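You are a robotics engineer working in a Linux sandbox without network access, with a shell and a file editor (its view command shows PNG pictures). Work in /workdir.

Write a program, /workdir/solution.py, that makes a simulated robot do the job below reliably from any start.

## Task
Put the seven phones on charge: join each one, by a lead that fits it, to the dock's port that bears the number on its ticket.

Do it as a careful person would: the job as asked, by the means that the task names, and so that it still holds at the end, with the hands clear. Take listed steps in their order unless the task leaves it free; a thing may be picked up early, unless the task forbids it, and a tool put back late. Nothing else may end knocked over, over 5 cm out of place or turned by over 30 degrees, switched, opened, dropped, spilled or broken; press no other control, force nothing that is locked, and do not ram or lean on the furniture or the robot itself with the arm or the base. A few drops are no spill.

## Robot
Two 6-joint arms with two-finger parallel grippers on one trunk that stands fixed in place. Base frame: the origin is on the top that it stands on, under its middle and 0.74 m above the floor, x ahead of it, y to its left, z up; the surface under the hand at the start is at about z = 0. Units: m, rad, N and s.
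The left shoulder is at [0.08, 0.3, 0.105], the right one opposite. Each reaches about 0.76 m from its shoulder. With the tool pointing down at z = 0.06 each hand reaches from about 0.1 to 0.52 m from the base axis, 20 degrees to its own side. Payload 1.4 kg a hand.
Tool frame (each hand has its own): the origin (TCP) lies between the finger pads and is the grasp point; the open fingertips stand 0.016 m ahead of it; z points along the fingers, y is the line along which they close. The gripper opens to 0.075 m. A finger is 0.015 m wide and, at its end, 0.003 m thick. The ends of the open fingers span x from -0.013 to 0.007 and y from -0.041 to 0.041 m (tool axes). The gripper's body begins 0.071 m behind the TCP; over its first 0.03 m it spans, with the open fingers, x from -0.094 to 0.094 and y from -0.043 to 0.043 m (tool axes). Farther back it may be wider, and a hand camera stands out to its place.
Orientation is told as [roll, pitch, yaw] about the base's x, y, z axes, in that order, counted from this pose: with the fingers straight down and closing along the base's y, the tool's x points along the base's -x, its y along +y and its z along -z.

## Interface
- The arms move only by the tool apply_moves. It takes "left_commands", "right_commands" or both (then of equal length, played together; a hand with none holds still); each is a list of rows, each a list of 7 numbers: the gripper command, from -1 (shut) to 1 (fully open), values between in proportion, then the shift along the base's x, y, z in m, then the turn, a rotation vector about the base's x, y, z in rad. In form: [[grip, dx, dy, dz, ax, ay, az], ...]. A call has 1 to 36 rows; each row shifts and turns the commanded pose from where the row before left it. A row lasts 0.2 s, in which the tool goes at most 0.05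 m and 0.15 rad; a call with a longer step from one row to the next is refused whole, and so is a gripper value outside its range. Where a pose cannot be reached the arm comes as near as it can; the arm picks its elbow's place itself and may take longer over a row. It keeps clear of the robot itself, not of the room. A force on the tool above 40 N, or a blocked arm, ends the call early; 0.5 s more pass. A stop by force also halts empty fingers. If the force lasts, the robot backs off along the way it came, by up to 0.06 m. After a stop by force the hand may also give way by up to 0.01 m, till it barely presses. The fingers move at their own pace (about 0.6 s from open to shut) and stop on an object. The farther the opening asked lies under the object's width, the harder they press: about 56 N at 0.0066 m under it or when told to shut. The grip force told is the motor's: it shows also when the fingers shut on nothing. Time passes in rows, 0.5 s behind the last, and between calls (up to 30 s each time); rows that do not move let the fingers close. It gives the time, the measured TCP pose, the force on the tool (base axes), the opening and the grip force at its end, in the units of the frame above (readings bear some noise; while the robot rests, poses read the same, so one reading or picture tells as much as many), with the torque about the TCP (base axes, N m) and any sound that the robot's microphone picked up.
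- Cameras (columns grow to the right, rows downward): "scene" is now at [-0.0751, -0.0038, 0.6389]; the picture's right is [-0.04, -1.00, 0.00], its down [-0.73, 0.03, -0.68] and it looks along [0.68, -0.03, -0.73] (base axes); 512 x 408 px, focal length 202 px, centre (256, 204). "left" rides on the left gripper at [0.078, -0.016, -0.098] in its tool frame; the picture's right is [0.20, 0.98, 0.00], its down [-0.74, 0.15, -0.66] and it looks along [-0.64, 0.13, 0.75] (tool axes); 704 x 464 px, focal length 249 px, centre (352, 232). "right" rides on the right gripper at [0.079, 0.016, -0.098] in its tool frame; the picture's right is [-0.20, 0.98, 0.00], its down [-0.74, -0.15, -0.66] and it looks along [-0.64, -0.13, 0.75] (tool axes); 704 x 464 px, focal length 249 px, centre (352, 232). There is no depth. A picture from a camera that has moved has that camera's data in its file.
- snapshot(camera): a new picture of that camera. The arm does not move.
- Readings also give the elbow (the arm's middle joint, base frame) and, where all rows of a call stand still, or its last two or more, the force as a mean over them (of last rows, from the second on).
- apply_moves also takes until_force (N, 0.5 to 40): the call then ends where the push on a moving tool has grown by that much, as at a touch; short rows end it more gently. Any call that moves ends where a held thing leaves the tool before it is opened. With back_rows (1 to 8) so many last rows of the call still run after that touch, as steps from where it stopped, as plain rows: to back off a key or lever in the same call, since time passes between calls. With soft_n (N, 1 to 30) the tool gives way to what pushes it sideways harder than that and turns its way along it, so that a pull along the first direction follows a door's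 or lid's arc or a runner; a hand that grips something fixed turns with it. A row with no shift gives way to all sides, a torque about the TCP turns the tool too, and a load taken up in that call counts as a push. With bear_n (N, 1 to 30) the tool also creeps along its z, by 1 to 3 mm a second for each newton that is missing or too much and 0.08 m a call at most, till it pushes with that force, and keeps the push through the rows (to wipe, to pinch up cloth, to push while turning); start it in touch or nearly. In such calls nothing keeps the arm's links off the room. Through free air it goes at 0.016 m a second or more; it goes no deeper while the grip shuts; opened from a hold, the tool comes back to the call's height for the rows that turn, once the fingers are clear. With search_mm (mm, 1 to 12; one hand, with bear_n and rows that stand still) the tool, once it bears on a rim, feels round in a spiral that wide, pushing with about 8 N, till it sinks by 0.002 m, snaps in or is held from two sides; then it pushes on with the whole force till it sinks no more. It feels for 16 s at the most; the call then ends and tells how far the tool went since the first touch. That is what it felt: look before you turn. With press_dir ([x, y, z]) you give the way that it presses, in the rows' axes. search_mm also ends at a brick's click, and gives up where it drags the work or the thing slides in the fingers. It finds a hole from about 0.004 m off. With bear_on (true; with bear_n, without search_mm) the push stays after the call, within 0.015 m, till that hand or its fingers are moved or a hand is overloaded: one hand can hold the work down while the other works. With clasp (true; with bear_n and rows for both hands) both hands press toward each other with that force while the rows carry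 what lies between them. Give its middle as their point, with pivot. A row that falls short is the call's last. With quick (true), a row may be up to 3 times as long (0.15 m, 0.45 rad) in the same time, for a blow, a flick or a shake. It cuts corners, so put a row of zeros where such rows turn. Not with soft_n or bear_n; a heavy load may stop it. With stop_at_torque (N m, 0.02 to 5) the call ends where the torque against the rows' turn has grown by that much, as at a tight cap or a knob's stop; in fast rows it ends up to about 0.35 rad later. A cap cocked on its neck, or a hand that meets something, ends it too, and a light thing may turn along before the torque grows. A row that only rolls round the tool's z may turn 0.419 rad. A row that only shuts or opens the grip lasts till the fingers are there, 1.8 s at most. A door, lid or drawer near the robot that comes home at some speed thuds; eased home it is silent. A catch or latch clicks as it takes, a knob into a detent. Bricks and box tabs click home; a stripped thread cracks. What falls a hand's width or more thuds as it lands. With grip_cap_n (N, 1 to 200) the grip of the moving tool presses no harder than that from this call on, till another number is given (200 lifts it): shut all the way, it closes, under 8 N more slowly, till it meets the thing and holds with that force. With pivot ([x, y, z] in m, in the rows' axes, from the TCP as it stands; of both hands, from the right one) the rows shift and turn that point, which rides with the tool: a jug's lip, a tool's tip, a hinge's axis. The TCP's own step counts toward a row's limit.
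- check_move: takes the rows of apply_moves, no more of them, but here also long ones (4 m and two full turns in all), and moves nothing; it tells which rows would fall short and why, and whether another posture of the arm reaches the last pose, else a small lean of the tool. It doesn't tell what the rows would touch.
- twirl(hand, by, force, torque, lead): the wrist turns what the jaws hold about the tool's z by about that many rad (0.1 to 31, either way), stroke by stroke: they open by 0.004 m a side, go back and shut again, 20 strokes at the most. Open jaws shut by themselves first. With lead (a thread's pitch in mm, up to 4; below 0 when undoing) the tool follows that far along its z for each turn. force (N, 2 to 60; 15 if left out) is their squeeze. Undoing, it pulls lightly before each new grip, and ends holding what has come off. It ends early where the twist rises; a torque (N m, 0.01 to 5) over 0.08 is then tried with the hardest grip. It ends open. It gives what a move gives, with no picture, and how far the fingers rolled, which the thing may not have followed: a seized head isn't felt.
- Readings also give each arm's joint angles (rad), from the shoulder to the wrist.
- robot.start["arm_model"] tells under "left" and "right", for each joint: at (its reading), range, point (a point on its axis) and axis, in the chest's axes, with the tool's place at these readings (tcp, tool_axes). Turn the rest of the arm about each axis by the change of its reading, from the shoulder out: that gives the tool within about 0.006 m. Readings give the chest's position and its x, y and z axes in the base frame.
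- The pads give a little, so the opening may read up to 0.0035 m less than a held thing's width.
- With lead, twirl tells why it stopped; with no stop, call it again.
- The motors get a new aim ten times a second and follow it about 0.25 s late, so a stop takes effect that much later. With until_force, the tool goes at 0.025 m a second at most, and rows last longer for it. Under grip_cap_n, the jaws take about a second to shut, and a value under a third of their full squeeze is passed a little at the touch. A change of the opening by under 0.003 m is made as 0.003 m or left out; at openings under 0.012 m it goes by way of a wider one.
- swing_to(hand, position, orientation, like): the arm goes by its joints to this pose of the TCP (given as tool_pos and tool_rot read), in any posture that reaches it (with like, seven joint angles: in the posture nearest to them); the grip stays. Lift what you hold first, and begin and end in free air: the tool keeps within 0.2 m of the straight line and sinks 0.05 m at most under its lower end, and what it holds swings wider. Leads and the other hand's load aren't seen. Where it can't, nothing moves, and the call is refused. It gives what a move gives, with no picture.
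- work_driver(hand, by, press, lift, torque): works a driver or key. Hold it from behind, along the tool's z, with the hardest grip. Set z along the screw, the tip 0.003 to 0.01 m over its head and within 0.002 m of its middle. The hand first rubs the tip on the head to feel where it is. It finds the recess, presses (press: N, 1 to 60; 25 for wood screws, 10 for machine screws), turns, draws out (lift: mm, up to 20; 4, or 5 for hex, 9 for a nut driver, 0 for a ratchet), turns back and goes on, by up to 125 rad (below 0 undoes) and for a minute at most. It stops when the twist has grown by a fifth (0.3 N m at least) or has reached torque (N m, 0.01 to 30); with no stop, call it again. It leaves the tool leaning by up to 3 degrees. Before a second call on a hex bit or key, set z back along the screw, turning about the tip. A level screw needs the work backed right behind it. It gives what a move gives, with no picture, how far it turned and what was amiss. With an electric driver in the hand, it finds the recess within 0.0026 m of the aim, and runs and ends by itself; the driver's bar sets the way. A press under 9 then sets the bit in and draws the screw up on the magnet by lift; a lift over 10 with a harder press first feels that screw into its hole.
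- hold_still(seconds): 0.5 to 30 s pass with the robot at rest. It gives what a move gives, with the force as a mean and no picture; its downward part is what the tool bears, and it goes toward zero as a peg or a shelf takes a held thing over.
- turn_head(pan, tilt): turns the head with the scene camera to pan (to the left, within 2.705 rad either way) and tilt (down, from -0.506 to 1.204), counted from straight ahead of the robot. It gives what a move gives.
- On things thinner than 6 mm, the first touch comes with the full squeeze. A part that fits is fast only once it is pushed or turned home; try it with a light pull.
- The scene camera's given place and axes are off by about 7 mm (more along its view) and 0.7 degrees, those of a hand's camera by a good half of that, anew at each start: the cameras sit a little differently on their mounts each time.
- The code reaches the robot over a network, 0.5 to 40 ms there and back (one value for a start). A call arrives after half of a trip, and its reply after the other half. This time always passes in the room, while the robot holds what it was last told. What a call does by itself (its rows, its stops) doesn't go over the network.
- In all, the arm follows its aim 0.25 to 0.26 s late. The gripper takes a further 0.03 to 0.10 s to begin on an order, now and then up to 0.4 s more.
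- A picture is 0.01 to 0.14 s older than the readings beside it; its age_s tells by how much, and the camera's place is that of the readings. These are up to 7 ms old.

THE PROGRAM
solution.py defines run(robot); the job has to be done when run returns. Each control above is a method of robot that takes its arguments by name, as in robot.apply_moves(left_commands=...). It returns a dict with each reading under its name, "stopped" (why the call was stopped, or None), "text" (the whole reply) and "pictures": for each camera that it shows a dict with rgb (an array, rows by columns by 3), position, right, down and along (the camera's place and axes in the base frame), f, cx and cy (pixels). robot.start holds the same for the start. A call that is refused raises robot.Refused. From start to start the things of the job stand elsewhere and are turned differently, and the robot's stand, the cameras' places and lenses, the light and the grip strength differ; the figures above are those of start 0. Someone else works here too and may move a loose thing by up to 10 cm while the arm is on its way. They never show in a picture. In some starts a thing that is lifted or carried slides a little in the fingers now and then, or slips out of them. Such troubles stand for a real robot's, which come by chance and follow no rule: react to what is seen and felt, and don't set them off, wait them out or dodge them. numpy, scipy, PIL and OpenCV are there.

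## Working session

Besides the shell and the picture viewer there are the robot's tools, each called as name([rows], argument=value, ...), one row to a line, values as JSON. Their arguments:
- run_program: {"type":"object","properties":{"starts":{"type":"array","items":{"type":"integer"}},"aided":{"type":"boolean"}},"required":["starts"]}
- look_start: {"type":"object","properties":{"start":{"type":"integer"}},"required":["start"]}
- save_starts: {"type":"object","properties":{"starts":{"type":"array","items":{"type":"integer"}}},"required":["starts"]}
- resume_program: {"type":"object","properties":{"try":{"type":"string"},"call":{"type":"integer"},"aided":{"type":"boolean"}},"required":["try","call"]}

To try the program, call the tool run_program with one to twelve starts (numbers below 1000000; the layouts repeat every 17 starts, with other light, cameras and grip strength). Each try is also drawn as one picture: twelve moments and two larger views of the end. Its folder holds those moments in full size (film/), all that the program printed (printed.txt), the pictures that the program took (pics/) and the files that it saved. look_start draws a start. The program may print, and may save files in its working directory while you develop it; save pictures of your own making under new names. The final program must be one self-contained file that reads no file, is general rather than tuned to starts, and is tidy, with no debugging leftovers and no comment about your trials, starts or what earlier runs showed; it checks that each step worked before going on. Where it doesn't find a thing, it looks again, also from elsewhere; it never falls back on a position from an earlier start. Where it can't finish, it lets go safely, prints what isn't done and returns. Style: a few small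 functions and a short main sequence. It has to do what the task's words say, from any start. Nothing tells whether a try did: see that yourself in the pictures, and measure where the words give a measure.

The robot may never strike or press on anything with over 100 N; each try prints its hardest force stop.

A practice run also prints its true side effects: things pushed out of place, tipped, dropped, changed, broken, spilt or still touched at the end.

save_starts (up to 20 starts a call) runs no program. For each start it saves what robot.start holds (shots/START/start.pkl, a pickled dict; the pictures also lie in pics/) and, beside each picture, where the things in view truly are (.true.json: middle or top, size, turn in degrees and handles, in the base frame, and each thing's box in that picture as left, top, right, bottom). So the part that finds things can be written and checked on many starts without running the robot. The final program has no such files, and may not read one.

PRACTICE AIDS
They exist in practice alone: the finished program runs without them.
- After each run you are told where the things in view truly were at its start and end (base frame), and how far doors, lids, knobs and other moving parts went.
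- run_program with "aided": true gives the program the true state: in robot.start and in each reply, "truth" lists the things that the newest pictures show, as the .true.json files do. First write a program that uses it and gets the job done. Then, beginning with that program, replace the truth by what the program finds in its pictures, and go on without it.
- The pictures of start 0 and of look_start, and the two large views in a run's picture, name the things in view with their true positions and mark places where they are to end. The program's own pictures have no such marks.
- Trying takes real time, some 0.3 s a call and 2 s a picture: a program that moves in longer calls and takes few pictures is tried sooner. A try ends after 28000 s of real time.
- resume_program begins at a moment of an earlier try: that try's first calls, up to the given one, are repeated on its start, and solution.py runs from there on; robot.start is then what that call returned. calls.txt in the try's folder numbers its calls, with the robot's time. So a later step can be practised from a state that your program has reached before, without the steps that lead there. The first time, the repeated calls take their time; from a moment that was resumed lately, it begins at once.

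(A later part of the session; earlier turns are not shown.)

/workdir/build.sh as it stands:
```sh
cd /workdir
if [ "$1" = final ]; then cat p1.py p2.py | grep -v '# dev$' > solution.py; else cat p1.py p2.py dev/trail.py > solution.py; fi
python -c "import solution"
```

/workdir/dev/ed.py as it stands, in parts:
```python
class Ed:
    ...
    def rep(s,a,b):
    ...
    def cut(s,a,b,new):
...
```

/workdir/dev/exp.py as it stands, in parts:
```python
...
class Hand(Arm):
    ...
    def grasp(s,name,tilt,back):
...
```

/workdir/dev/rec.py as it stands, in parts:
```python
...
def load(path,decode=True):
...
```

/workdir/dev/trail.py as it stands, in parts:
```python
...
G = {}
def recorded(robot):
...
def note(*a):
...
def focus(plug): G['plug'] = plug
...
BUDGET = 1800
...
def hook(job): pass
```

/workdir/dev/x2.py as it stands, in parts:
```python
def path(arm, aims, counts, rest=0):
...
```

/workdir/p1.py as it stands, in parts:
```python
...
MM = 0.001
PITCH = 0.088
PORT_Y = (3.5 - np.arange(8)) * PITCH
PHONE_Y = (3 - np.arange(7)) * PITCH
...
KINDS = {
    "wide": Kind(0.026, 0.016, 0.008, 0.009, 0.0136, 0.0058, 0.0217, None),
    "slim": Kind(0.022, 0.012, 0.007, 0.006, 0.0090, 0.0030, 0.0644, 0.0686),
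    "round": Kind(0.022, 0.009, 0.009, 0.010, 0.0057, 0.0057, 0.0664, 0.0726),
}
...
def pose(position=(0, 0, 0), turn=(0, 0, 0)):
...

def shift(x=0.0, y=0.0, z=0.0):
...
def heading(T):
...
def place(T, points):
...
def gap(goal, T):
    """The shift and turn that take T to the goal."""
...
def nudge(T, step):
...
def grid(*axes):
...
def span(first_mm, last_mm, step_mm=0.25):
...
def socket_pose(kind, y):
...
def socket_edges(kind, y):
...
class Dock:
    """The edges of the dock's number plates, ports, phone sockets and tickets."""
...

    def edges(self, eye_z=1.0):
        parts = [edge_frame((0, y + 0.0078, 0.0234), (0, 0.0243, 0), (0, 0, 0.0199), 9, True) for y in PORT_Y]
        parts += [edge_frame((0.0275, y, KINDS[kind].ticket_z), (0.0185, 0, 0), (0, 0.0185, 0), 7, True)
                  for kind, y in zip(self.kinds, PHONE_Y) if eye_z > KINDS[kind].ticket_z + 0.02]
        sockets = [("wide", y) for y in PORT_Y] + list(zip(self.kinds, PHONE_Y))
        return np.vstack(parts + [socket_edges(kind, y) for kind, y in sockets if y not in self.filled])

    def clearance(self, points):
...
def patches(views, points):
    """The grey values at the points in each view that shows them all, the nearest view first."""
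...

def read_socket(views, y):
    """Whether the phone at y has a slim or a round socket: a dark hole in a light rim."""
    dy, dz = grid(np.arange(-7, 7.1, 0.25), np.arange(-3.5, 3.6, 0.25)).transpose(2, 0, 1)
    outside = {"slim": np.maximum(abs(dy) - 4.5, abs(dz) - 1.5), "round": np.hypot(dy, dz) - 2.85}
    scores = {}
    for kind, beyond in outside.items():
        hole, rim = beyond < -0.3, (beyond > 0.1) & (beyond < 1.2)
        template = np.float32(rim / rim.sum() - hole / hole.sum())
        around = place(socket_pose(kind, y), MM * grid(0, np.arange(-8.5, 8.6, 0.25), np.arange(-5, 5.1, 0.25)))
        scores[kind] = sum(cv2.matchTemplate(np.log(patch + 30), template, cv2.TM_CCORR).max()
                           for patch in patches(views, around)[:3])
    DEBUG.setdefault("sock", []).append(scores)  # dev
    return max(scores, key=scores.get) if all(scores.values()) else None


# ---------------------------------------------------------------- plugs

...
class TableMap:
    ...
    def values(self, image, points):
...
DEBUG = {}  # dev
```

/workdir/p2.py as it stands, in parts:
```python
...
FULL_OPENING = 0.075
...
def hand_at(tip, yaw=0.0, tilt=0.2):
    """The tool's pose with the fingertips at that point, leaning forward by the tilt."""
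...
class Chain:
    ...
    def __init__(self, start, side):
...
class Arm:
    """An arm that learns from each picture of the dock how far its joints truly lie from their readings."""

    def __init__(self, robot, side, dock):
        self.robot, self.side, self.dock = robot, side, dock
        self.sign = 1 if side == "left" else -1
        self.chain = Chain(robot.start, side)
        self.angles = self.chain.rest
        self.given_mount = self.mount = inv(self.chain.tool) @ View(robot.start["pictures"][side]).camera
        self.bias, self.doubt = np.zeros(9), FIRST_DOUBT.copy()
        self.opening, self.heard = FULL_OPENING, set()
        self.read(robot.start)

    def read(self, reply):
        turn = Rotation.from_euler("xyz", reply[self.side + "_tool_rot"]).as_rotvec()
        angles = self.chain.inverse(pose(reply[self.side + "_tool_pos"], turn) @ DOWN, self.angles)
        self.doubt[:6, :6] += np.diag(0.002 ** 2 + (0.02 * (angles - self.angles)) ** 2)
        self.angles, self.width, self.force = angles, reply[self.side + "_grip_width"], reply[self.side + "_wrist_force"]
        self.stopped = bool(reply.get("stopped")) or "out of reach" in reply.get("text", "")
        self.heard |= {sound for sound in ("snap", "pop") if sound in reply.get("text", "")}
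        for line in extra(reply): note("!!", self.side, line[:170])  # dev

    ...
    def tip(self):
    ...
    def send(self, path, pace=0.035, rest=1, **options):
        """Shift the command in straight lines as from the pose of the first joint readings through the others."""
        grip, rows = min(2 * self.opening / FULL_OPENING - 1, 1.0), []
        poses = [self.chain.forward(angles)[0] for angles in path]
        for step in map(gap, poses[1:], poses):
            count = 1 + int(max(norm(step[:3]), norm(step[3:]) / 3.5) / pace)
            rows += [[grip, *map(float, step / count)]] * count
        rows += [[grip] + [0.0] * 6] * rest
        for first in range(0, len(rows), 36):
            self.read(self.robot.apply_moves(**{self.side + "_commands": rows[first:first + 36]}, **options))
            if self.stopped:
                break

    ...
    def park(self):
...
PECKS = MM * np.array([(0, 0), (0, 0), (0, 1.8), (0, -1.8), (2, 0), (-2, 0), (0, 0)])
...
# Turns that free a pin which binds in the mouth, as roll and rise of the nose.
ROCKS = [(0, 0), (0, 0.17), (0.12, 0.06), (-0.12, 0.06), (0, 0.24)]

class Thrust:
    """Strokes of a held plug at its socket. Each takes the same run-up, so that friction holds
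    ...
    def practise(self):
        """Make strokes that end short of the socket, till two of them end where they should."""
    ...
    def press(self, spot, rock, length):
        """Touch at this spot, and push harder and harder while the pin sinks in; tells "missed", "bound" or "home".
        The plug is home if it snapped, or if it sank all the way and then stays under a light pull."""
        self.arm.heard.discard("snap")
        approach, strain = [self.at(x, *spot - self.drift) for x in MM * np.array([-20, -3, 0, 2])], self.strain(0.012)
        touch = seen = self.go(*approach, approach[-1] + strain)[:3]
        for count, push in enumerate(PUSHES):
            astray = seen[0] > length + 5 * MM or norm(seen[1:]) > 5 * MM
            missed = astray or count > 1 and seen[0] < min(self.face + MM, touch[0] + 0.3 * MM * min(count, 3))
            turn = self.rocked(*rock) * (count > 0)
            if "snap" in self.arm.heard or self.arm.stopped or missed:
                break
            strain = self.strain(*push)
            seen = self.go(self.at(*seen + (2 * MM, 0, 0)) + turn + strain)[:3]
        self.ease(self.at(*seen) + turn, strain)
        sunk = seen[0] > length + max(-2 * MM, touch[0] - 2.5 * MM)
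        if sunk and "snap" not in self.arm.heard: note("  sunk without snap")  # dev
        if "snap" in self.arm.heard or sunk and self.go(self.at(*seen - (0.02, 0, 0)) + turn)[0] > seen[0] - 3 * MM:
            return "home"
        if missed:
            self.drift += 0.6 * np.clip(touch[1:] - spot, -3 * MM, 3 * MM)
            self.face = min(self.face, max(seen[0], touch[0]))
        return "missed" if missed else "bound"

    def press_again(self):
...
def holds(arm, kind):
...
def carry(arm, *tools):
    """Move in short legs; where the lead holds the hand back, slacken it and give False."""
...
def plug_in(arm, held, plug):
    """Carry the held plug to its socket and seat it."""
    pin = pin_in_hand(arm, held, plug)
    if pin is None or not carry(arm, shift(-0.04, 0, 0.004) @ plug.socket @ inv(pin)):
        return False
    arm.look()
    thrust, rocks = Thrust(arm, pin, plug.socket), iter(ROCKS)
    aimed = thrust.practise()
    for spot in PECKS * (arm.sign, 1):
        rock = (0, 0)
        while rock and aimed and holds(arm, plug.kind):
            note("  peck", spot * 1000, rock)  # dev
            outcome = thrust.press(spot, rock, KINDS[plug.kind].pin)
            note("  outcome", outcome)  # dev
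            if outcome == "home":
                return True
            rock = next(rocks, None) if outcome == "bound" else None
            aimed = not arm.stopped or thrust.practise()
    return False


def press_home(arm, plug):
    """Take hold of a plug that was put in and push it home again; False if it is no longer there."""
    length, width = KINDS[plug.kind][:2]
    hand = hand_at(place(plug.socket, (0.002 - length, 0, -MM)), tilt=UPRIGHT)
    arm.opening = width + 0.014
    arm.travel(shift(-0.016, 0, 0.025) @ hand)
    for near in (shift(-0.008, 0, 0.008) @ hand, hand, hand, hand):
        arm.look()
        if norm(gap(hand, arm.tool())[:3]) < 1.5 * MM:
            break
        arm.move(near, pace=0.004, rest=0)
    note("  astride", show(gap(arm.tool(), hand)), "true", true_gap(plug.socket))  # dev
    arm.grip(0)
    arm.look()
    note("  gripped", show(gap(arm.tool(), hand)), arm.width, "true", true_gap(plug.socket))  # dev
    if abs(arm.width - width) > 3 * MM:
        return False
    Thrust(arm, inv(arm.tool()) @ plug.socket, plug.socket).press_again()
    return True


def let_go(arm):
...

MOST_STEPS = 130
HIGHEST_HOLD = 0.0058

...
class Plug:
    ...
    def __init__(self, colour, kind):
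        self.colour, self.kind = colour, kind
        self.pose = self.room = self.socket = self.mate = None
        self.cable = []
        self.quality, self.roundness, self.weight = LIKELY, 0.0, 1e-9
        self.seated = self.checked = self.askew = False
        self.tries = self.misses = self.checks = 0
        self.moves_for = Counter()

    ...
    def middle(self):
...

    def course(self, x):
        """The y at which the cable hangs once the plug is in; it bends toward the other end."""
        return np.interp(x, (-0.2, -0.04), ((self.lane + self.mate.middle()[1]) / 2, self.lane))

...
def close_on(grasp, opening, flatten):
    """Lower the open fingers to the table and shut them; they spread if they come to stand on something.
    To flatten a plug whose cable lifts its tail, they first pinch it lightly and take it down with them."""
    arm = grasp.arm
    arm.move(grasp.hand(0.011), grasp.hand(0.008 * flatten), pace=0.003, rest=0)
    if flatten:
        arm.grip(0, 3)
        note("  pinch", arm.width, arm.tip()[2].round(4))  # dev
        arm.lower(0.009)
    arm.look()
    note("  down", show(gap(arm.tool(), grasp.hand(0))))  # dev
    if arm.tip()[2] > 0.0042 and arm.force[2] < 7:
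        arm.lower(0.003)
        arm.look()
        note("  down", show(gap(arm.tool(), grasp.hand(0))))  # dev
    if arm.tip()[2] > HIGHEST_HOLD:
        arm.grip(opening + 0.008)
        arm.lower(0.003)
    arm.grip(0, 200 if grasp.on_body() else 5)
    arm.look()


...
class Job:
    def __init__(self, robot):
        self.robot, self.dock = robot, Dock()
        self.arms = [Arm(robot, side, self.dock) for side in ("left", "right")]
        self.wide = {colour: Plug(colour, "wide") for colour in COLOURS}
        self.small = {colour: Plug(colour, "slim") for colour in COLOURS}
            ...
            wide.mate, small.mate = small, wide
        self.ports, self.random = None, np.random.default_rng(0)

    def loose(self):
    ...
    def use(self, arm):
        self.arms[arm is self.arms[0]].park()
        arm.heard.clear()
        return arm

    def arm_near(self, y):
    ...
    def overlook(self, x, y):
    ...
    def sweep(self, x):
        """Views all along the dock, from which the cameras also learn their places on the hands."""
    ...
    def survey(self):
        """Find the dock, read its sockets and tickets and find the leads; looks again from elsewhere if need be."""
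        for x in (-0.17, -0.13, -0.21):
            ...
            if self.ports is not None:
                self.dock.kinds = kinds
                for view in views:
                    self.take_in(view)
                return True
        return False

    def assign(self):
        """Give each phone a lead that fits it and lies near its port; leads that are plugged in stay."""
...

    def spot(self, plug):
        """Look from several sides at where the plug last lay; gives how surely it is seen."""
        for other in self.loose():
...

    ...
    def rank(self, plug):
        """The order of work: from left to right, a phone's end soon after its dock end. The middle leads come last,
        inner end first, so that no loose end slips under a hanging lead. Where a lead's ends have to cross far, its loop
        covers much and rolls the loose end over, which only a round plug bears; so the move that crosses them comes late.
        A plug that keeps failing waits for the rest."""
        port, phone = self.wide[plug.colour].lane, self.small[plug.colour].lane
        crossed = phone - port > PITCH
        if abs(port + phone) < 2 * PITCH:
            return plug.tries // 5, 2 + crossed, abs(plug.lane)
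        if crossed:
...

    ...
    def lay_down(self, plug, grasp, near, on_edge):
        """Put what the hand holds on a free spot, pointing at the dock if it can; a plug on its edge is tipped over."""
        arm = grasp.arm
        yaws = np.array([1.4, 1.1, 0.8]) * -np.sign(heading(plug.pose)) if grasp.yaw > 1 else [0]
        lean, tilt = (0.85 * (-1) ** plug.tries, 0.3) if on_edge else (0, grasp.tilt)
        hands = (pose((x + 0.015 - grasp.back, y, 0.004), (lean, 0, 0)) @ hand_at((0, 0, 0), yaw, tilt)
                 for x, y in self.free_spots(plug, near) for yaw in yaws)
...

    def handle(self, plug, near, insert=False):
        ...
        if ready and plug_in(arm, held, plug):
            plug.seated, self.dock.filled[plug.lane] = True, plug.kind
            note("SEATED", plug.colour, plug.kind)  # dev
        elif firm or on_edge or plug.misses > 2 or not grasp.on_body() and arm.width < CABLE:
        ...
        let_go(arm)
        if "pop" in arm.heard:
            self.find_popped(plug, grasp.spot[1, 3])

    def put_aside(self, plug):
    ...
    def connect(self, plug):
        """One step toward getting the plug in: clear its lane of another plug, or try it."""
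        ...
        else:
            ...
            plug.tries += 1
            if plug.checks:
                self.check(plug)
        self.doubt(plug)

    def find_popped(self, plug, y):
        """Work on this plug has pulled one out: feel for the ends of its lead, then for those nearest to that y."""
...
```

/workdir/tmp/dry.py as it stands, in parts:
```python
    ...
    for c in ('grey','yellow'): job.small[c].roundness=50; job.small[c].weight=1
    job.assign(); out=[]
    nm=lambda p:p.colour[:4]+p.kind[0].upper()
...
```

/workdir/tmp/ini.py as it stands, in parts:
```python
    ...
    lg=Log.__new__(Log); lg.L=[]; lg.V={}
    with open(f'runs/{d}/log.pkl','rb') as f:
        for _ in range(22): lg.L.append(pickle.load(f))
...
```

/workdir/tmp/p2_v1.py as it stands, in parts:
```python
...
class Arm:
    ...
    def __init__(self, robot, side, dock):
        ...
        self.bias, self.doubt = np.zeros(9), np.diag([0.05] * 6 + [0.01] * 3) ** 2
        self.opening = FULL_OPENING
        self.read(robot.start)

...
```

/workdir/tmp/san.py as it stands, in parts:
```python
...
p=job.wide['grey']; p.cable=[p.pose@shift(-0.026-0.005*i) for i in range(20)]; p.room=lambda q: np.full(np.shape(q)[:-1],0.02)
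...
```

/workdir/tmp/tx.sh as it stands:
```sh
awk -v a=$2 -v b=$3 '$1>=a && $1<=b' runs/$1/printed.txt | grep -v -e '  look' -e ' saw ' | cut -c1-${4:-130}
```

```bash
cd /workdir; cat > tmp/oc.py <<'EOF'
import glob,re,sys
for d in sorted(glob.glob(f'runs/{sys.argv[1]}_*')):
    for part in open(d+'/printed.txt').read().split(' == ')[1:]:
        o=re.findall(r'peck \[(.*?)\] \((.*?)\)(.*?)outcome (\w+)',part,re.S)
        if len(o)>1:
            def f(t):
                m=re.findall(r'go \d+ \[(.*?)\] true (?:\[(.*?)\]|None)',t); 
                return (m[0][1] or '?').replace(' ',',')
            print(d[-2:],*part.split()[:2],*['%s(%s)[%s]'%(c[0].upper(),b.replace(' ','') if b!='0, 0' else '',f(t)) for a,b,t,c in o])
EOF
python tmp/oc.py 027
```

```text
68 green wide B()[?] B()[?] H(0,0.17)[?]
68 blue wide M()[0.3,3.4,-0.4,0.,-1.,1.] H()[1.3,0.4,0.6,0.,-1.,1.]
69 white wide B()[0.3,0.,0.3,0.,0.,0.] H()[0.3,1.,0.3,0.,0.,0.]
69 white slim M()[-0.2,-3.,-1.6,0.,1.,-4.] H()[-0.2,-1.,0.1,0.1,2.,-4.]
69 black slim B()[-0.2,1.5,0.4,-0.,1.,2.] H()[-0.2,1.2,0.4,-0.,1.,1.]
69 yellow wide M()[?] H()[?]
69 blue slim M()[-0.2,-1.2,-3.2,-0.,-1.,-1.] H()[-0.2,1.,-0.2,0.,-1.,0.]
69 grey wide M()[0.3,2.3,1.3,0.,0.,1.] H()[0.3,1.3,0.3,0.,0.,1.]
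74 yellow wide M()[?] H()[?]
74 green wide M()[?] H()[?]
74 blue slim M()[-0.2,-0.7,-1.4,0.,0.,0.] M()[-0.2,0.3,1.6,0.,0.,0.] M()[-0.2,2.3,2.4,0.,1.,0.] H()[-0.2,1.3,0.4,0.,1.,0.]
74 blue wide M()[0.3,-2.3,1.3,0.,0.,-2.] H()[0.3,-0.,0.3,0.,0.,-1.]
74 grey round B()[0.6,0.3,0.4,0.,8.,0.] B()[0.6,0.3,0.4,0.,8.,0.] H(0,0.17)[1.7,0.3,0.7,0.,7.,0.]
75 green wide M()[?] M()[?] B()[?] B()[?] H(0,0.17)[?]
75 black wide M()[-0.7,0.1,-2.6,0.,3.,0.] H()[1.3,0.4,0.4,-0.,3.,1.]
76 white slim M()[-0.2,-1.1,0.6,0.,0.,-1.] H()[-0.2,0.2,0.6,0.,0.,0.]
76 blue wide M()[-0.7,1.5,-1.7,0.,0.,1.] H()[0.3,0.5,-0.,-0.,1.,1.]
77 yellow wide M()[?] B()[?] B()[?] H(0,0.17)[?]
77 black wide M()[-0.7,-0.3,-1.7,0.,0.,0.] B()[1.3,0.7,0.6,0.,-1.,0.] B()[1.3,0.7,0.6,0.,-1.,0.] B(0,0.17)[1.3,-0.3,0.6,0.,-1.,0.] B(0.12,0.06)[1.3,0.7,-0.1,0.,-2.,0.] B(-0.12,0.06)[0.3,-0.3,0.2,0.,-3.,0.] M(0,0.24)[0.1,-0.,3.7,0.1,-8.,1.] B()[-0.1,-1.3,6.9,0.,-12.,0.] M()[-0.1,1.7,6.2,0.,-13.,0.] M()[-0.1,-1.3,14.1,0.,-23.,0.] B()[-1.,2.4,18.,-0.3,-30.,-1.] M()[-1.,-0.3,17.,0.,-30.,0.]
77 black wide B()[0.3,0.7,-0.,0.,1.,0.] H()[1.3,-0.3,0.6,0.,-1.,0.]
79 white wide B()[1.3,0.9,0.6,0.,-1.,1.] H()[1.3,-0.4,0.3,0.,0.,0.]
79 red wide M()[0.3,-1.7,-0.,0.,1.,-1.] H()[0.3,0.3,0.3,0.,0.,-1.]
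79 blue slim M()[-28.2,1.6,3.6,6.3,-0.,179.9] H()[-28.2,0.6,0.6,6.3,-0.,179.9]
79 black slim M()[-0.9,1.1,-3.7,-0.3,18.,2.] M()[-0.9,1.1,-3.7,-0.3,18.,2.] M()[-0.9,2.1,-0.7,-0.3,18.,2.] M()[3.1,-0.2,-8.7,-0.2,18.,1.] M()[-0.9,-0.9,-4.7,-0.3,18.,2.] M()[-0.9,4.1,-3.7,-0.3,18.,2.] M()[-0.9,2.1,-3.7,-0.3,18.,2.]
80 black wide M()[0.3,-0.1,-2.3,0.,2.,0.] M()[0.3,1.9,-2.3,0.,2.,0.] H()[0.3,0.9,0.7,0.,2.,0.]
81 white wide B()[1.3,1.6,-0.,0.,1.,0.] H()[1.3,0.6,-0.,0.,1.,0.]
81 green wide M()[?] M()[?] H()[?]
81 black wide M()[-0.8,1.3,-1.9,-0.1,4.,2.] H()[1.2,1.3,0.1,-0.1,4.,2.]
81 blue wide M()[-34.2,-1.1,-7.9,-21.8,0.2,177.7] B()[-34.2,1.9,-1.6,-20.3,0.2,177.9] B()[-32.3,0.9,0.7,-18.7,0.2,178.] H(0,0.17)[-32.3,1.9,0.7,-18.7,0.2,178.]
82 red wide M()[-0.7,0.4,-3.3,0.,2.,0.] M()[0.3,0.4,-2.6,0.,3.,0.] H()[1.3,1.4,0.4,0.,3.,0.]
82 red slim M()[-0.2,1.7,0.1,-0.,2.,1.] H()[-0.2,0.7,0.1,-0.,2.,1.]
82 green wide M()[?] M()[?] M()[?] M()[?] B()[?] M()[?] B()[?] M(0,0.17)[?] M()[?]
82 green wide B()[?] B()[?] H(0,0.17)[?]
82 grey wide M()[0.3,2.3,-1.4,0.,-1.,3.] H()[0.3,1.,0.6,0.,-1.,2.]
82 grey round M()[-0.4,0.7,-4.4,-0.2,22.,1.] M()[-0.3,-1.3,-5.1,-0.2,21.,1.] M()[-0.4,-0.6,-4.4,0.,22.,0.] M()[1.6,-0.6,-9.4,0.,22.,0.] M()[-0.4,1.4,-6.4,0.,22.,0.] M()[-0.4,-2.6,-5.4,0.,22.,0.] M()[-0.4,0.4,-7.4,0.,22.,0.]
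82 grey round B()[1.3,0.4,-0.5,0.,15.,0.] B()[1.3,-0.6,-2.5,0.,15.,0.] H(0,0.17)[0.3,-0.6,-2.3,0.,14.,0.]
83 white wide B()[0.3,-0.2,0.3,0.,0.,-1.] H()[0.3,-1.2,0.3,0.,0.,-1.]
83 red slim M()[-1.2,0.1,-0.2,0.,-1.,0.] H()[-0.2,0.1,-0.2,0.,-1.,0.]
83 green wide M()[?] H()[?]
83 blue wide M()[-0.7,-2.2,-3.4,-0.,-1.,-1.] B()[1.3,0.8,0.3,0.,0.,-1.] B()[1.3,-0.2,0.3,0.,0.,-1.] M(0,0.17)[-0.7,1.8,-2.3,0.,2.,-1.] M()[-0.7,0.8,-2.3,0.,2.,-1.] H()[1.3,-0.2,0.7,0.,2.,-1.]
84 white wide B()[1.3,0.6,0.6,0.,-1.,0.] H()[1.3,0.6,0.6,0.,-1.,0.]
84 black slim M()[-0.2,-0.2,-1.6,-0.,1.,1.] H()[-0.2,0.8,0.4,-0.,1.,1.]
```

```bash
cd /workdir; bash tmp/tx.sh 027_start77 618 690 150 | grep -v look; bash tmp/tx.sh 027_start77 855 890 150 | grep -v look
```

```text
619 797s    go 17 [-1.9 -0.5 -1.5 0.1 1. 0.] true [-0.7 -0.3 -1.7 0. 0. 0.] [-2.6 -0.1 -1.]
621 799s    go 42 [-1.6 -0.5 -2.2 0.1 0.5 0.] true [-0.7 -0.3 -2.7 0. 0. 0.] [-9.2 -0.5 -0.3]
623 800s    go 67 [-1.6 -0.5 -2.3 0.2 0.3 0.] true [-0.7 -0.3 -2.4 0. -1. 0.] [-12.9 1.7 2.]
625 803s    go 8 [-2.5 -0.9 -2.5 0.1 0.3 -0.] true [-0.7 -0.3 -3.4 0. -1. 0.] [0.8 -0.5 -0.3]
625 803s   outcome missed
625 803s   peck [-0. 0.] (0, 0)
627 806s    go 16 [-0.8 -0.4 0.7 -0.1 0.8 0.] true [1.3 0.7 0.6 0. -1. 0.] [-6.4 1.1 -0.2]
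629 808s    go 41 [0.3 -0. 0.7 -0. 0.5 0.1] true [2.3 0.7 0.6 0. -1. 0.] [-2.8 -0.8 1.]
631 810s    go 66 [1. 0. 0.6 0. 0.4 0.1] true [2.3 0.7 0.6 0. -1. 0.] [-8.1 0.4 -1.3]
632 812s !! right stopped in row 4 (right hand): the arm was blocked; the commanded pose is now the measured one
633 812s   wide search
633 812s    go 89 [1.7 -0. 0.5 0.1 0.8 0.3] true [3.3 0.7 0.6 0. -1. 0.] [0.7 0.2 -1.]
633 812s   outcome bound
635 815s    go 4 [-7.1 2.2 3.3 0.2 -0.5 0.5] true [-5.7 3. 2.9 0. -2. 1.] [0.5 -1.2 -0.2]
637 817s    go 2 [-8.1 -0.1 -1.1 0.2 0.1 -0.2] true [-6.7 0.7 -2.1 0. -2. 0.] [-1.4 -0.6 0.7]
639 819s    go 3 [-6.1 0.4 0.3 -0.2 0.1 -0.1] true [-4.7 0.7 -0.1 0. -2. 0.] [-0.9 0.6 -0.7]
639 819s   peck [-0. 0.] (0, 0)
641 822s    go 12 [-0.4 -0.1 0.7 -0.2 0.7 -0.1] true [1.3 0.7 0.6 0. -1. 0.] [-3.3 0.7 0.7]
643 824s    go 37 [1. -0.1 0.5 -0.1 0.4 0.1] true [2.3 0.7 0.6 0. -1. 0.] [-4.4 0.4 2.6]
645 825s    go 62 [2.3 0.2 0.5 0. 0.2 0.1] true [3.3 0.7 0.6 0. -1. 0.] [-10.5 0.8 0.5]
646 827s !! right stopped in row 4 (right hand): the arm was blocked; the commanded pose is now the measured one
647 827s    go 85 [1.2 -0.3 0.6 0.1 0.6 0.3] true [3.3 0.7 0.6 0. -1. 0.] [0.6 -0.2 -0.9]
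647 827s   outcome bound
649 830s    go 2 [-12.8 -0.4 -0. 0.1 -0. -0.2] true [-10.7 0.7 -1.1 0. -2. 0.] [-0.7 1.9 -0.9]
651 832s    go 2 [-6.7 -0.4 -0.4 0. -0.1 -0.3] true [-4.7 0.7 -1.1 0. -2. 0.] [-0.9 0.5 0.3]
651 832s   peck [-0. 0.] (0, 0.17)
653 834s    go 12 [-0.5 -0.5 1.1 0.1 0.6 -0.3] true [1.3 -0.3 0.6 0. -1. 0.] [-4.5 -0.7 -0.2]
655 836s    go 37 [0.6 -0.3 1. 0. 0.5 0.1] true [2.3 0.7 0.6 0. -1. 0.] [-5.4 0.8 2.1]
657 839s    go 62 [2.2 0.1 0.8 -0.1 -5.5 0.2] true [4.2 0.7 0.4 0. -7. 0.] [-11.9 0.2 5.4]
659 842s    go 83 [2.6 0.3 0.6 -0.2 -5.8 0.2] true [4.2 0.7 0.4 0. -7. 0.] [-19.2 0.5 3.6]
661 846s    go 99 [2.5 0.2 0.6 -0.2 -5.9 0.3] true [4.2 0.7 0.4 0. -7. 0.] [-19.5 0.9 4.4]
663 847s    go 103 [2.6 0.1 0.5 -0.1 -5.9 0.4] true [4.2 1. 0.4 0.1 -7. 1.] [-20.9 0.5 4.6]
665 848s    go 107 [3. 0.2 -0.1 -0.1 -6. 0.4] true [4.1 0.7 1. 0. -9. 0.] [-25.1 1.5 7.3]
667 851s    go 109 [2.7 0.1 -0.2 -0. -6. 0.4] true [4.1 0.7 1. 0. -9. 0.] [-22.2 1.9 1.8]
669 855s   wide search
669 855s    go 9 [2.4 -0.1 -0.2 -0. -5.6 0.4] true [4.1 0.7 1. 0. -9. 0.] [-3.7 -1.1 2.9]
669 855s   outcome bound
669 855s   peck [-0. 0.] (0.12, 0.06)
671 859s    go 13 [-0.4 -0.1 0.1 -0. 1.1 -0.2] true [1.3 0.7 -0.1 0. -2. 0.] [-4.8 -0.4 1.1]
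673 861s    go 37 [0.9 -0. 0. -0.1 0.9 -0.] true [2.3 0.7 -0.1 0. -2. 0.] [-6.6 0.8 0.3]
675 863s    go 62 [0.8 0.2 0. 5.9 -2.4 0.7] true [2.2 1. 0.8 0. -5. 1.] [-16.8 2.7 2.5]
677 865s    go 81 [0.9 0.4 -0.1 6.6 -2.6 0.5] true [2.2 1. 1.1 0.1 -6. 1.] [-15.8 1. 7.1]
679 866s    go 97 [0.7 0.4 -0.1 6.8 -2.6 0.4] true [2.2 1. 1.1 0.1 -6. 1.] [-17.3 0.3 4.4]
681 867s    go 101 [0.7 0.4 -0.2 6.7 -2.7 0.3] true [2.2 1. 0.1 0.1 -6. 1.] [-22.2 -0.4 5.]
683 868s    go 104 [0.8 0.4 -0.4 7. -2.8 0.4] true [2.2 1. 0.1 0.1 -6. 1.] [-24.2 0.1 7.4]
685 869s    go 106 [0.6 0.4 -0.3 6.9 -2.7 0.4] true [2.2 1. 0.1 0.1 -6. 1.] [-20. 0.9 1.]
687 873s   wide search
687 873s    go 10 [0.6 0.3 -0.6 7. -2.4 -0.] true [2.2 0.7 0.4 0. -7. 0.] [-5.9 0.3 0.6]
687 873s   outcome bound
687 873s   peck [-0. 0.] (-0.12, 0.06)
689 878s    go 13 [-0.3 -0.4 -0.7 0.2 1.3 0.1] true [0.3 -0.3 0.2 0. -3. 0.] [-2.7 0.6 -1.]
857 1077s    go 3 [-14.5 -0.3 -2.2 -0. 0.1 -0.2] true [-13.7 0.7 -2.4 0. -1. 0.] [-3.1 0.4 -0.3]
859 1079s    go 1 [-3.8 -1.2 1.1 -0.1 -0.2 -0.2] true [-3.7 -0.3 1.6 0. -1. 0.] [-1.3 -0.8 -0.3]
861 1081s    go 2 [-6.5 -0.2 -0.6 0. 0.2 0.2] true [-6.7 0.7 -0.4 0. -1. 0.] [-1.9 0.5 -0.4]
863 1084s    go 2 [-6.4 0.4 -0.1 0.3 -0. -0.2] true [-6.7 0.7 -0.4 0. -1. 0.] [-3.6 0.3 1.]
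863 1084s   peck [-0. 0.] (0, 0)
865 1086s    go 14 [0.8 -0.1 0.6 -0.1 0.4 -0.1] true [0.3 0.7 -0. 0. 1. 0.] [-1.4 0. 1.3]
867 1088s    go 40 [2.1 -0.1 0.6 -0. 0.2 0.1] true [2.3 0.7 0.3 0. 0. 0.] [-6.8 -0.4 0.1]
869 1090s    go 66 [2.8 0.1 0.5 -0.1 0.2 -0.] true [2.3 0.7 0.3 0. 0. 0.] [-6.5 0.1 -1.2]
870 1092s !! right stopped in row 4 (right hand): the arm was blocked; the commanded pose is now the measured one
871 1092s   wide search
871 1092s    go 89 [2.8 -0.1 0.8 -0.2 2.1 0.1] true [3.3 0.7 -0. 0. 1. 0.] [0.5 -0.4 -0.8]
871 1092s   outcome bound
873 1094s    go 1 [-10.5 2.2 1.3 0.4 1.5 0.2] true [-9.7 2.7 0.3 0. 0. 0.] [-2.9 0.8 0.5]
875 1097s    go 2 [-5.9 0.3 1. -0.1 0. 0.1] true [-5.7 0.7 -0.1 0. -2. 0.] [-1.7 0. 0.5]
877 1099s    go 2 [-6. 0. -0.6 -0.1 0.2 0.] true [-5.7 0.7 -1.4 0. -1. 0.] [-1.7 0.2 0.2]
877 1099s   peck [-0. 0.] (0, 0)
879 1102s    go 12 [0.8 -0.5 0.7 0. 0.3 0.] true [1.3 -0.3 0.6 0. -1. 0.] [-3.7 -0.1 1.1]
881 1103s    go 38 [2.2 0.1 0.6 0.1 0.1 -0.] true [2.3 0.7 0.6 0. -1. 0.] [-8.8 -0.6 0.7]
883 1105s    go 63 [3.8 -0. 0.5 0.2 0. 0.2] true [3.3 0.7 0.6 0. -1. 0.] [-10.8 0.2 1.9]
885 1106s    go 83 [4.6 -0. 0.5 -0. 0. 0.3] true [4.3 0.7 0.6 0. -1. 0.] [-12.3 0. -0.1]
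886 1108s !! right heard: snap
887 1108s    go 97 [8.9 0.1 0.5 0. -0.6 0.3] true [9.3 0.7 0.9 0. -2. 0.] [-18.2 0.9 0.6]
889 1114s    go 9 [8.1 -0.5 0.6 -0.1 0.1 -0.1] true [9.3 0.7 0.9 0. -2. 0.] [-3.5 -0.1 -0.1]
889 1114s   outcome home
889 1114s SEATED black wide
```

```bash
cd /workdir; cp p1.py tmp/p1_027.py; cp p2.py tmp/p2_027.py; cat dev/ed.py; PYTHONPATH=dev python - <<'EOF'
from ed import Ed
with Ed('p1.py') as e:
    e.cut('def read_socket(views, y):', '# ---------------------------------------------------------------- plugs', '''def socket_contrast(views, kind, y):
    """How plainly an empty socket of this kind shows at y, as a dark hole in a light rim; 0 if no view shows the place."""
    half = np.array([KINDS[kind].hole_width, KINDS[kind].hole_height]) / 2
    reach_y, reach_z = np.ceil(half / MM) + 3
    around = grid(0, span(-reach_y, reach_y), span(-reach_z, reach_z))
    offsets = around[6:-6, 6:-6, 1:]
    beyond = norm(offsets, axis=2) - half[0] if kind == "round" else (abs(offsets) - half).max(2)
    hole, rim = beyond < -0.3 * MM, (beyond > 0.1 * MM) & (beyond < 1.2 * MM)
    template = np.float32(rim / rim.sum() - hole / hole.sum())
    shots = patches(views, place(socket_pose(kind, y), around))[:3]
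    return sum(cv2.matchTemplate(np.log(shot + 30), template, cv2.TM_CCORR).max() / len(shots) for shot in shots)


def read_socket(views, y):
    """Whether the phone at y has a slim or a round socket."""
    scores = {kind: socket_contrast(views, kind, y) for kind in ("slim", "round")}
    DEBUG.setdefault("sock", []).append(scores)  # dev
    return max(scores, key=scores.get) if all(scores.values()) else None


''')
EOF
sed -n '/^def socket_contrast/,/^Sighting/p' p1.py | tail -8; bash build.sh; cat > tmp/hole2.py <<'EOF'
import sys,glob,pickle; sys.path.insert(0,'dev')
from lg import *
K=['slim','slim','round','slim','slim','round','slim']
socks=[('wide',y) for y in PORT_Y]+list(zip(K,PHONE_Y))
for c in sorted(glob.glob('tmp/ends_*')):
    first,last=pickle.load(open(c,'rb'))
    print(c[-6:-4],*['%3d'%(100*socket_contrast(first,'round' if k=='slim' else 'slim',y)/socket_contrast(first,k,y)) for k,y in socks[8:]],'|',*['%3d'%(100*socket_contrast(last,k,y)/socket_contrast(first,k,y)) for k,y in socks])
EOF
python tmp/hole2.py
```

```text
class Ed:
    def __init__(s,f): s.f='/workdir/'+f; s.s=open(s.f).read()
    def __enter__(s): return s
    def __exit__(s,e,*a):
        if e is None: open(s.f,'w').write(s.s)
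    def rep(s,a,b):
        assert s.s.count(a)==1,(s.s.count(a),a)
        s.s=s.s.replace(a,b)
    def cut(s,a,b,new):
        i=s.s.index(a); j=s.s.index(b,i) if b else len(s.s); s.s=s.s[:i]+new+s.s[j:]
    scores = {kind: socket_contrast(views, kind, y) for kind in ("slim", "round")}
    DEBUG.setdefault("sock", []).append(scores)  # dev
    return max(scores, key=scores.get) if all(scores.values()) else None


# ---------------------------------------------------------------- plugs

Sighting = namedtuple("Sighting", "quality colour kind pose cable room roundness")
51  51  68  43  41  74  61  72 |   3  24  16  82  18  16  51  32   5  -3  20  -2 148  36  -2
52  53  58  44  37  50  59  49 |   3  37 108  95   7  83  25  27   1   2 103  87  80  23  12
53  53  71  46  47  60  55  66 |   2  26  19 104  23  11  37  24   7   0  19  20  22  29   8
54  70  69  41  41  59  60  59 |   0  35  19 105   6   6  37  23   0   0  18  28  23  30   5
55  45  67  47  34  53  54  52 |   0  30  18  99   8   6  38  24   2   0  19   1  12  26   9
58  51  74  40  32  54  61  57 |  -1  24  21  68   9   8  35 106  -1  -1  19  95  17  29   9
60  69  71  45  37  58  65  63 |  -1  27  18 100  14 111  37  29   0   0  21  22  21  37  32
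62  46  64  36  34  61  57  70 |   1  21  19 100   8   9  31  24   5  -1  14  15  28  34   4
63  52  68  41  37  51  57  55 |   1  31  18  96  12   9  39  23   3  -1  19  14  15  25   5
64  51  67  46  37  56  81  62 |   8  31  19 116   7  11  49  27  16  11  22  15  24  52   8
65  64  74  43  41  52  60  61 |   0  28  21  97  11   9  39  26   4   0  22  22  27  27   4
67  53  69  43  43  56  55  59 |   3  25  21  93  10   9  37  25   0   0  19  17  20  28   5
68  46  64  37  33  52  51  51 |   0  24 103  98   9   8  28  24   5  -1 114   5  15  27   9
69  60  72  46  52  62  70  67 |   0  25  18  96  11  10  38  31   4  -3  22 109  25  32   4
74  58  69  43  41  65  64  66 |   5  24  20  82  19   9  43  27   2  -1  16  25  30  32   3
75  72  73  47  60  65  68  68 |   4  26  18 104   7   3   0  35   1  -7  22  58  38   0  -2
76  39  66  38  29  53  54  52 |   7  29  17 109   9   9  41  23  12  12  17  10  11  30   5
77  54  68  39  38  48  57  54 |   3  28  21  97  10   8  43  26   0   0  17  10  13  36  31
79  58  73  47  42  66  62  73 |   2  27  18  73   5   8  41  24   2  -1  21  28 103  36   1
80  50  66  39  33  55  62  73 |  28   5  21  74  11   8  48  27  11  17  16  14  28  47  15
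81  55  72  49  40  61  78  67 |  10  33  18 109   8  12  45  24  23  14  23  33  35  50  13
82  63  66  43  32  54  53  56 |   3  35  16  93  11   9  37  26   5  -3  17  12  14  21  11
83  53  69  43  32  58  56  64 |   3  22  18  95  16   7  39  25   4   0  21  13  22  25   6
84  46  67  40  36  53  53  57 |   0  17  18  99   8   5  34  26   4   0  21   0  13   0   7
```

```bash
cd /workdir; PYTHONPATH=dev python - <<'EOF'
from ed import Ed
with Ed('p2.py') as e:
    e.rep("""    def __init__(self, robot, side, dock):
        self.robot, self.side, self.dock = robot, side, dock
""","""    def __init__(self, robot, side, dock, heard):
        self.robot, self.side, self.dock, self.heard = robot, side, dock, heard
""")
    e.rep("        self.opening, self.heard = FULL_OPENING, set()\n","        self.opening = FULL_OPENING\n")
    e.rep("""        self.heard |= {sound for sound in ("snap", "pop") if sound in reply.get("text", "")}
""","""        self.heard.update({sound: reply.get("text", "").count(sound) for sound in ("snap", "pop")})
""")
    e.rep("ROCKS = [(0, 0), (0, 0.17), (0.12, 0.06), (-0.12, 0.06), (0, 0.24)]","ROCKS = [(0, 0.17), (0, 0), (0.12, 0.06), (-0.12, 0.06), (0, 0.24)]")
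    e.rep("""        self.arm.heard.discard("snap")
""","""        self.arm.heard["snap"] = 0
""")
    e.rep("""            if "snap" in self.arm.heard or self.arm.stopped or missed:""","""            if self.arm.heard["snap"] or self.arm.stopped or missed:""")
    e.rep("""if sunk and "snap" not in self.arm.heard: note""","""if sunk and not self.arm.heard["snap"]: note""")
    e.rep("""        if "snap" in self.arm.heard or sunk and""","""        if self.arm.heard["snap"] or sunk and""")
    e.cut("    thrust, rocks = Thrust(arm, pin, plug.socket), iter(ROCKS)","def press_home","""    thrust, spots, rocks = Thrust(arm, pin, plug.socket), iter(PECKS * (arm.sign, 1)), iter(ROCKS)
    aimed, spot, rock = thrust.practise(), next(spots), (0, 0)
    for _ in range(12):
        if spot is None or rock is None or not aimed or not holds(arm, plug.kind):
            break
        note("  peck", spot * 1000, rock)  # dev
        outcome = thrust.press(spot, rock, KINDS[plug.kind].pin)
        note("  outcome", outcome)  # dev
        if outcome == "home":
            return True
        if arm.stopped:
            aimed = thrust.practise()
        if outcome == "missed":
            spot, rock = next(spots, None), (0, 0)
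        elif outcome == "bound":
            rock = next(rocks, None)
    return False


""")
    e.rep("""tells "missed", "bound" or "home".
        The plug""","""tells how that ended.
        The plug""")
    e.rep("""        return "missed" if missed else "bound"
""","""        return "missed" if missed else "stopped" if self.arm.stopped else "bound"
""")
    e.rep("""        self.seated = self.checked = self.askew = False
        self.tries = self.misses = self.checks = 0
""","""        self.seated = self.was_seated = self.askew = self.tangled = False
        self.tries = self.misses = 0
""")
    e.rep("""    def course(self, x):
""","""    def is_central(self):
        return abs(self.lane + self.mate.lane) < 2 * PITCH

    def encloses(self, other):
        \"\"\"Whether another lead's plug lies in this one's loop, as long as that is a plain U.\"\"\"
        if other.colour == self.colour or any(plug.pose is None for plug in (self, self.mate, other)):
            return False
        x, y = place(inv(nudge(self.pose, gap(self.mate.pose, self.pose) / 2)), other.middle())[:2]
        return -0.18 < x < -0.02 and abs(y) < 0.025

    def course(self, x):
""")
    e.rep("""        self.robot, self.dock = robot, Dock()
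        self.arms = [Arm(robot, side, self.dock) for side in ("left", "right")]
""","""        self.robot, self.dock, self.heard = robot, Dock(), Counter()
        self.arms = [Arm(robot, side, self.dock, self.heard) for side in ("left", "right")]
""")
    e.rep("""        self.ports, self.random = None, np.random.default_rng(0)
""","""        self.ports, self.empty_contrast, self.random = None, {}, np.random.default_rng(0)
""")
    e.rep("""        arm.heard.clear()
""","")
    e.rep("""                self.dock.kinds = kinds
                for view in views:
""","""                self.dock.kinds = kinds
                self.empty_contrast = {y: socket_contrast(views, kind, y) for kind, y in self.dock.sockets()}
                for view in views:
""")
    e.rep("""    def spot(self, plug):
""","""    def mark_tangles(self):
        \"\"\"Mark where a middle lead and an outer one lie with one end in the other's loop.\"\"\"
        for wide in self.wide.values():
            inside = list(filter(wide.encloses, self.plugs))
            if len(inside) == 1 and inside[0].is_central() != wide.is_central():
                wide.tangled = wide.mate.tangled = inside[0].tangled = True

    def spot(self, plug):
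""")
    e.rep("""        inner end first, so that no loose end slips under a hanging lead. Where a lead's ends have to cross far, its loop
        covers much and rolls the loose end over, which only a round plug bears; so the move that crosses them comes late.
        A plug that keeps failing waits for the rest.\"\"\"
""","""        inner end first, so that no loose end slips under a hanging lead, unless a neighbour would hook them.
        Where a lead's ends have to cross far, its loop covers much and rolls the loose end over, which only a round
        plug bears; so the move that crosses them comes late. A plug that keeps failing waits for the rest.\"\"\"
""")
    e.rep("        if abs(port + phone) < 2 * PITCH:\n","        if plug.is_central() and (crossed or not plug.tangled):\n")
    e.cut("""        arm = grasp.arm
        yaws = np.array""","        lean, tilt =","""        arm, (turn, draw) = grasp.arm, self.random.uniform((-0.7, 0), (0.7, 0.04)) * (plug.tries > 3)
        yaws = np.array([1.4, 1.1, 0.8]) * -np.sign(heading(plug.pose)) if grasp.yaw > 1 else [turn, 0]
""")
    e.rep("pose((x + 0.015 - grasp.back, y, 0.004), (lean, 0, 0))","pose((x + 0.015 - grasp.back - draw, y, 0.004), (lean, 0, 0))")
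    e.rep('''a plug on its edge is tipped over."""''','''a plug on its edge is tipped over.
        One that keeps failing is laid differently each time, to give its cable another shape."""''')
    e.rep("""            plug.seated, self.dock.filled[plug.lane] = True, plug.kind
            note("SEATED\"""","""            plug.seated = plug.was_seated = True
            self.dock.filled[plug.lane] = plug.kind
            note("SEATED\"""")
    e.rep("""        if "pop" in arm.heard:
            self.find_popped(plug, grasp.spot[1, 3])
""","")
    e.cut("""            if plug.checks:
""",None,'''            if plug.was_seated:
                self.feel(plug)

    def feel(self, plug):
        """Feel for the plug in its socket and push it home; gives whether it had come loose."""
        arm, self.heard["snap"] = self.use(self.arm_near(plug.lane)), 0
        focus(plug); note("== check", plug.colour, plug.kind)  # dev
        plug.seated = press_home(arm, plug)
        let_go(arm)
        self.dock.filled[plug.lane] = plug.kind
        if not plug.seated:
            note("MISSING")  # dev
            del self.dock.filled[plug.lane]
            plug.pose = shift(-0.08, plug.lane)
        return not plug.seated or self.heard["snap"] > 0

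    def inspect(self):
        """Look along the dock, and feel for the plugs whose sockets look empty; while that leaves a pop unexplained,
        feel for the others too, from where the hand worked outward. Gives whether all stayed in."""
        worked_at = max((arm.tip() for arm in self.arms), key=lambda tip: tip[0])[1]
        views, seated = self.sweep(-0.17), [plug for plug in self.plugs if plug.seated]
        emptiness = {plug: socket_contrast(views, plug.kind, plug.lane) / max(self.empty_contrast[plug.lane], 0.05)
                     for plug in seated}
        pops = self.heard.pop("pop", 0)
        note("inspect", pops, *[f"{p.colour}{p.kind[0]}:{v:.2f}" for p, v in emptiness.items()])  # dev
        for plug in sorted(seated, key=lambda plug: (emptiness[plug] < LOOKS_EMPTY, abs(plug.lane - worked_at))):
            if emptiness[plug] > LOOKS_EMPTY or pops > 0:
                pops -= self.feel(plug)
        return not self.heard["pop"] and all(plug.seated for plug in seated)

    def next_plug(self):
        return min((plug for plug in self.loose() if plug.tries < MOST_TRIES), default=None, key=self.rank)

    def work(self):
        """Plug in one end after the other, till a last look finds them all in."""
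        hook(self)  # dev
        for _ in range(MOST_STEPS):
            if not self.heard["pop"] and (plug := self.next_plug()):
                self.connect(plug)
            elif self.inspect():
                break
            if G["t"] > BUDGET: break  # dev
        for y in (0.264, 0.088, -0.088, -0.264): self.overlook(-0.13, y)  # dev

    def finish(self):
        """Put down whatever a hand still holds, take the hands clear and tell what is left undone."""
        for arm in self.arms:
            if arm.opening == 0:
                carry(arm, hand_at((min(arm.tip()[0], -0.09), arm.tip()[1], 0.006), tilt=0.4))
                let_go(arm)
            arm.park()
        for plug in self.loose():
            print(f"Not done: the {plug.kind} plug of the {plug.colour} lead is not in.")


def run(robot):
    robot = recorded(robot)  # dev
    job = Job(robot)
    try:
        if job.survey():
            job.assign()
            job.mark_tangles()
            job.work()
        else:
            print("The dock, its sockets and the tickets could not be made out.")
    except robot.Refused as refusal:
        print(f"The robot refused a move: {refusal}")
    job.finish()
    note("END", 14 - len(job.loose()), "\\n" * 3000)  # dev
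''')
    e.rep("MOST_STEPS = 130\n","MOST_STEPS, MOST_TRIES = 130, 40\nLOOKS_EMPTY = 0.62\n")
with Ed('p1.py') as e:
    e.rep("""        sockets = [("wide", y) for y in PORT_Y] + list(zip(self.kinds, PHONE_Y))
        return np.vstack(parts + [socket_edges(kind, y) for kind, y in sockets if y not in self.filled])
""","""        return np.vstack(parts + [socket_edges(kind, y) for kind, y in self.sockets() if y not in self.filled])
""")
    e.rep("""    def edges(self, eye_z=1.0):
""","""    def sockets(self):
        return [("wide", y) for y in PORT_Y] + list(zip(self.kinds, PHONE_Y))

    def edges(self, eye_z=1.0):
""")
EOF
cat dev/rec.py; sed -i 's/^BUDGET = .*/BUDGET = 2000/' dev/trail.py; bash build.sh; sed -i 's/job.assign(); out=\[\]/job.assign(); job.mark_tangles(); out=[]/' tmp/dry.py; python tmp/dry.py 027_start68 027_start69 026_start53 027_start79 027_start80 027_start83 027_start84; python tmp/san.py | head -4; python -m pyflakes solution.py 2>&1 | head
```

```text
import pickle, time, numpy as np
class Rec:
    """Wraps the robot and logs every call, without pixels."""
    def __init__(s,robot):
        s._r=robot; s.start=robot.start; s.Refused=robot.Refused; s._f=open('log.pkl','wb'); s.n=0
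        s._dump('start',{},robot.start)
    def _dump(s,name,k,r):
        rr={a:b for a,b in r.items() if a!='pictures'}
        rr['pictures']={c:{a:b for a,b in p.items() if a!='rgb'} for c,p in r.get('pictures',{}).items()}
        import cv2
        for c,p in r.get('pictures',{}).items():
            rr['pictures'][c]['png']=cv2.imencode('.png',p['rgb'][...,::-1],[cv2.IMWRITE_PNG_COMPRESSION,1])[1]
        rr['wall']=time.time()
        pickle.dump((name,k,rr),s._f); s._f.flush()
    def __getattr__(s,name):
        def f(*a,**k):
            r=getattr(s._r,name)(*a,**k); s.n+=1; s._dump(name,k,r); s.last=r; return r
        return f
def load(path,decode=True):
    import cv2
    L=[]
    with open(path,'rb') as f:
        while True:
            try: L.append(pickle.load(f))
            except Exception: break
    if decode:
        for n,k,r in L:
            for c,p in r.get('pictures',{}).items():
                if 'png' in p: p['rgb']=np.ascontiguousarray(cv2.imdecode(p.pop('png'),1)[...,::-1])
    return L
027_start68 whW whitS(215>264,-80) reW redS(161>132,-80) whS reS greyW(104>100,-80) blW blS blS yeW yeR greeS(-296>-352,-80) grW grS blW grW grR
027_start69 whitS(303>348,-125) whW redS(217>176,-80) reW redS(176>264,-80) whS reS blW blS blS yeW yeR greeS(-297>-352,-80) grW grS blW grW grR
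026_start53 whW reW whS reS blS yeW yeR greeS(-301>-352,-80) grW grS blW blS greyW(106>92,-80) blW grW grR
027_start79 whW reW redS(182>56,-110) whS reS blueW(7>44,-80) blS blS yeW yeR grW grS blW greyW(120>64,-125) blW grW grR
027_start80 reW redS(198>264,-80) whW reS whS blS yeW yeR greeS(-308>-352,-80) grW grS blW greyR(2>68,-80) blS blW grW grR
027_start83 whW reW redS(165>132,-80) whS reS blS yeW yeR greeS(-297>-352,-80) grW grS blW blueW(15>40,-80) blS greyW(105>92,-80) blW grW grR
027_start84 whW whitS(228>352,-80) reW redS(188>264,-80) whS reS blS yeW yeR greeS(-303>-352,-80) grW grS blW blS blW grW grR
0.6746789919999999 ('left', 0.023, 0, 0.72)
0.0 ['missed']
0.0025 ['bound']
0.009 ['home']
python3.13: No module named pyflakes
```

```bash
cd /workdir; PYTHONPATH=dev python - <<'EOF'
from ed import Ed
with Ed('p2.py') as e:
    e.rep("            elif self.inspect():\n","            elif self.inspect() and not self.next_plug():\n")
from rec import load
from collections import Counter
import re
c=Counter()
for d in ('026_start52','027_start68','024_start26'):
    for n,k,r in load(f'runs/{d}/log.pkl',False):
        if n!='apply_moves': c[n,re.sub(r'[\d.]+','N',r.get('text',''))[:150], 'pop' in r.get('text',''), 'snap' in r.get('text','')]+=1
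print(c)
EOF
bash build.sh; grep -n 'check\|peck' tmp/sum.py | head
```

```text
8:        if w[0]=='check': s='c'+w[1][:4]+w[2][0].upper()
24:            if '!!' in l and ('heard: snap' not in l or w[0]=='check' or 'pop' in l): s+=' !'+l.split()[0]+('blk' if 'blocked' in l else 'reach' if 'reach' in l else 'FORCE' if 'force' in l else 'left' if 'left the tool' in l else l.split('!!')[1][6:40].replace('heard: ','').strip())
29:        p=part.count(' peck '); s+=f' p{p}' if p>1 or p and 'SEATED' not in part else ''Traceback (most recent call last):
  File "<stdin>", line 9, in <module>
  File "/workdir/dev/rec.py", line 20, in load
    import cv2
ModuleNotFoundError: No module named 'cv2'
```

```bash
cd /workdir; grep -n "elif self.inspect" solution.py; python - <<'EOF'
import sys; sys.path.insert(0,'dev')
from rec import load
from collections import Counter
import re
c=Counter()
for d in ('026_start52','027_start68','024_start26'):
    for n,k,r in load(f'runs/{d}/log.pkl',False):
        if n!='apply_moves': c[n,re.sub(r'[\d.]+','N',r.get('text',''))[:80], 'pop' in r.get('text',''), 'snap' in r.get('text','')]+=1
print(c)
EOF
df -h /workdir | tail -1; du -sh runs
```

```text
1241:            elif self.inspect() and not self.next_plug():
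Counter({('snapshot', 'taken', False, False): 1711, ('start', 't: N\nleft_tool_pos: [N, N, N]\nleft_tool_rot: [-N, N, N]\nleft_wrist_force: [N, -N', False, False): 1, ('start', 't: N\nleft_tool_pos: [N, N, N]\nleft_tool_rot: [-N, N, N]\nleft_wrist_force: [-N, N', False, False): 1, ('start', 't: N\nleft_tool_pos: [N, N, N]\nleft_tool_rot: [-N, N, N]\nleft_wrist_force: [N, N,', False, False): 1})
/dev/vda        252G   31G   51G  38% /
27G	runs
```

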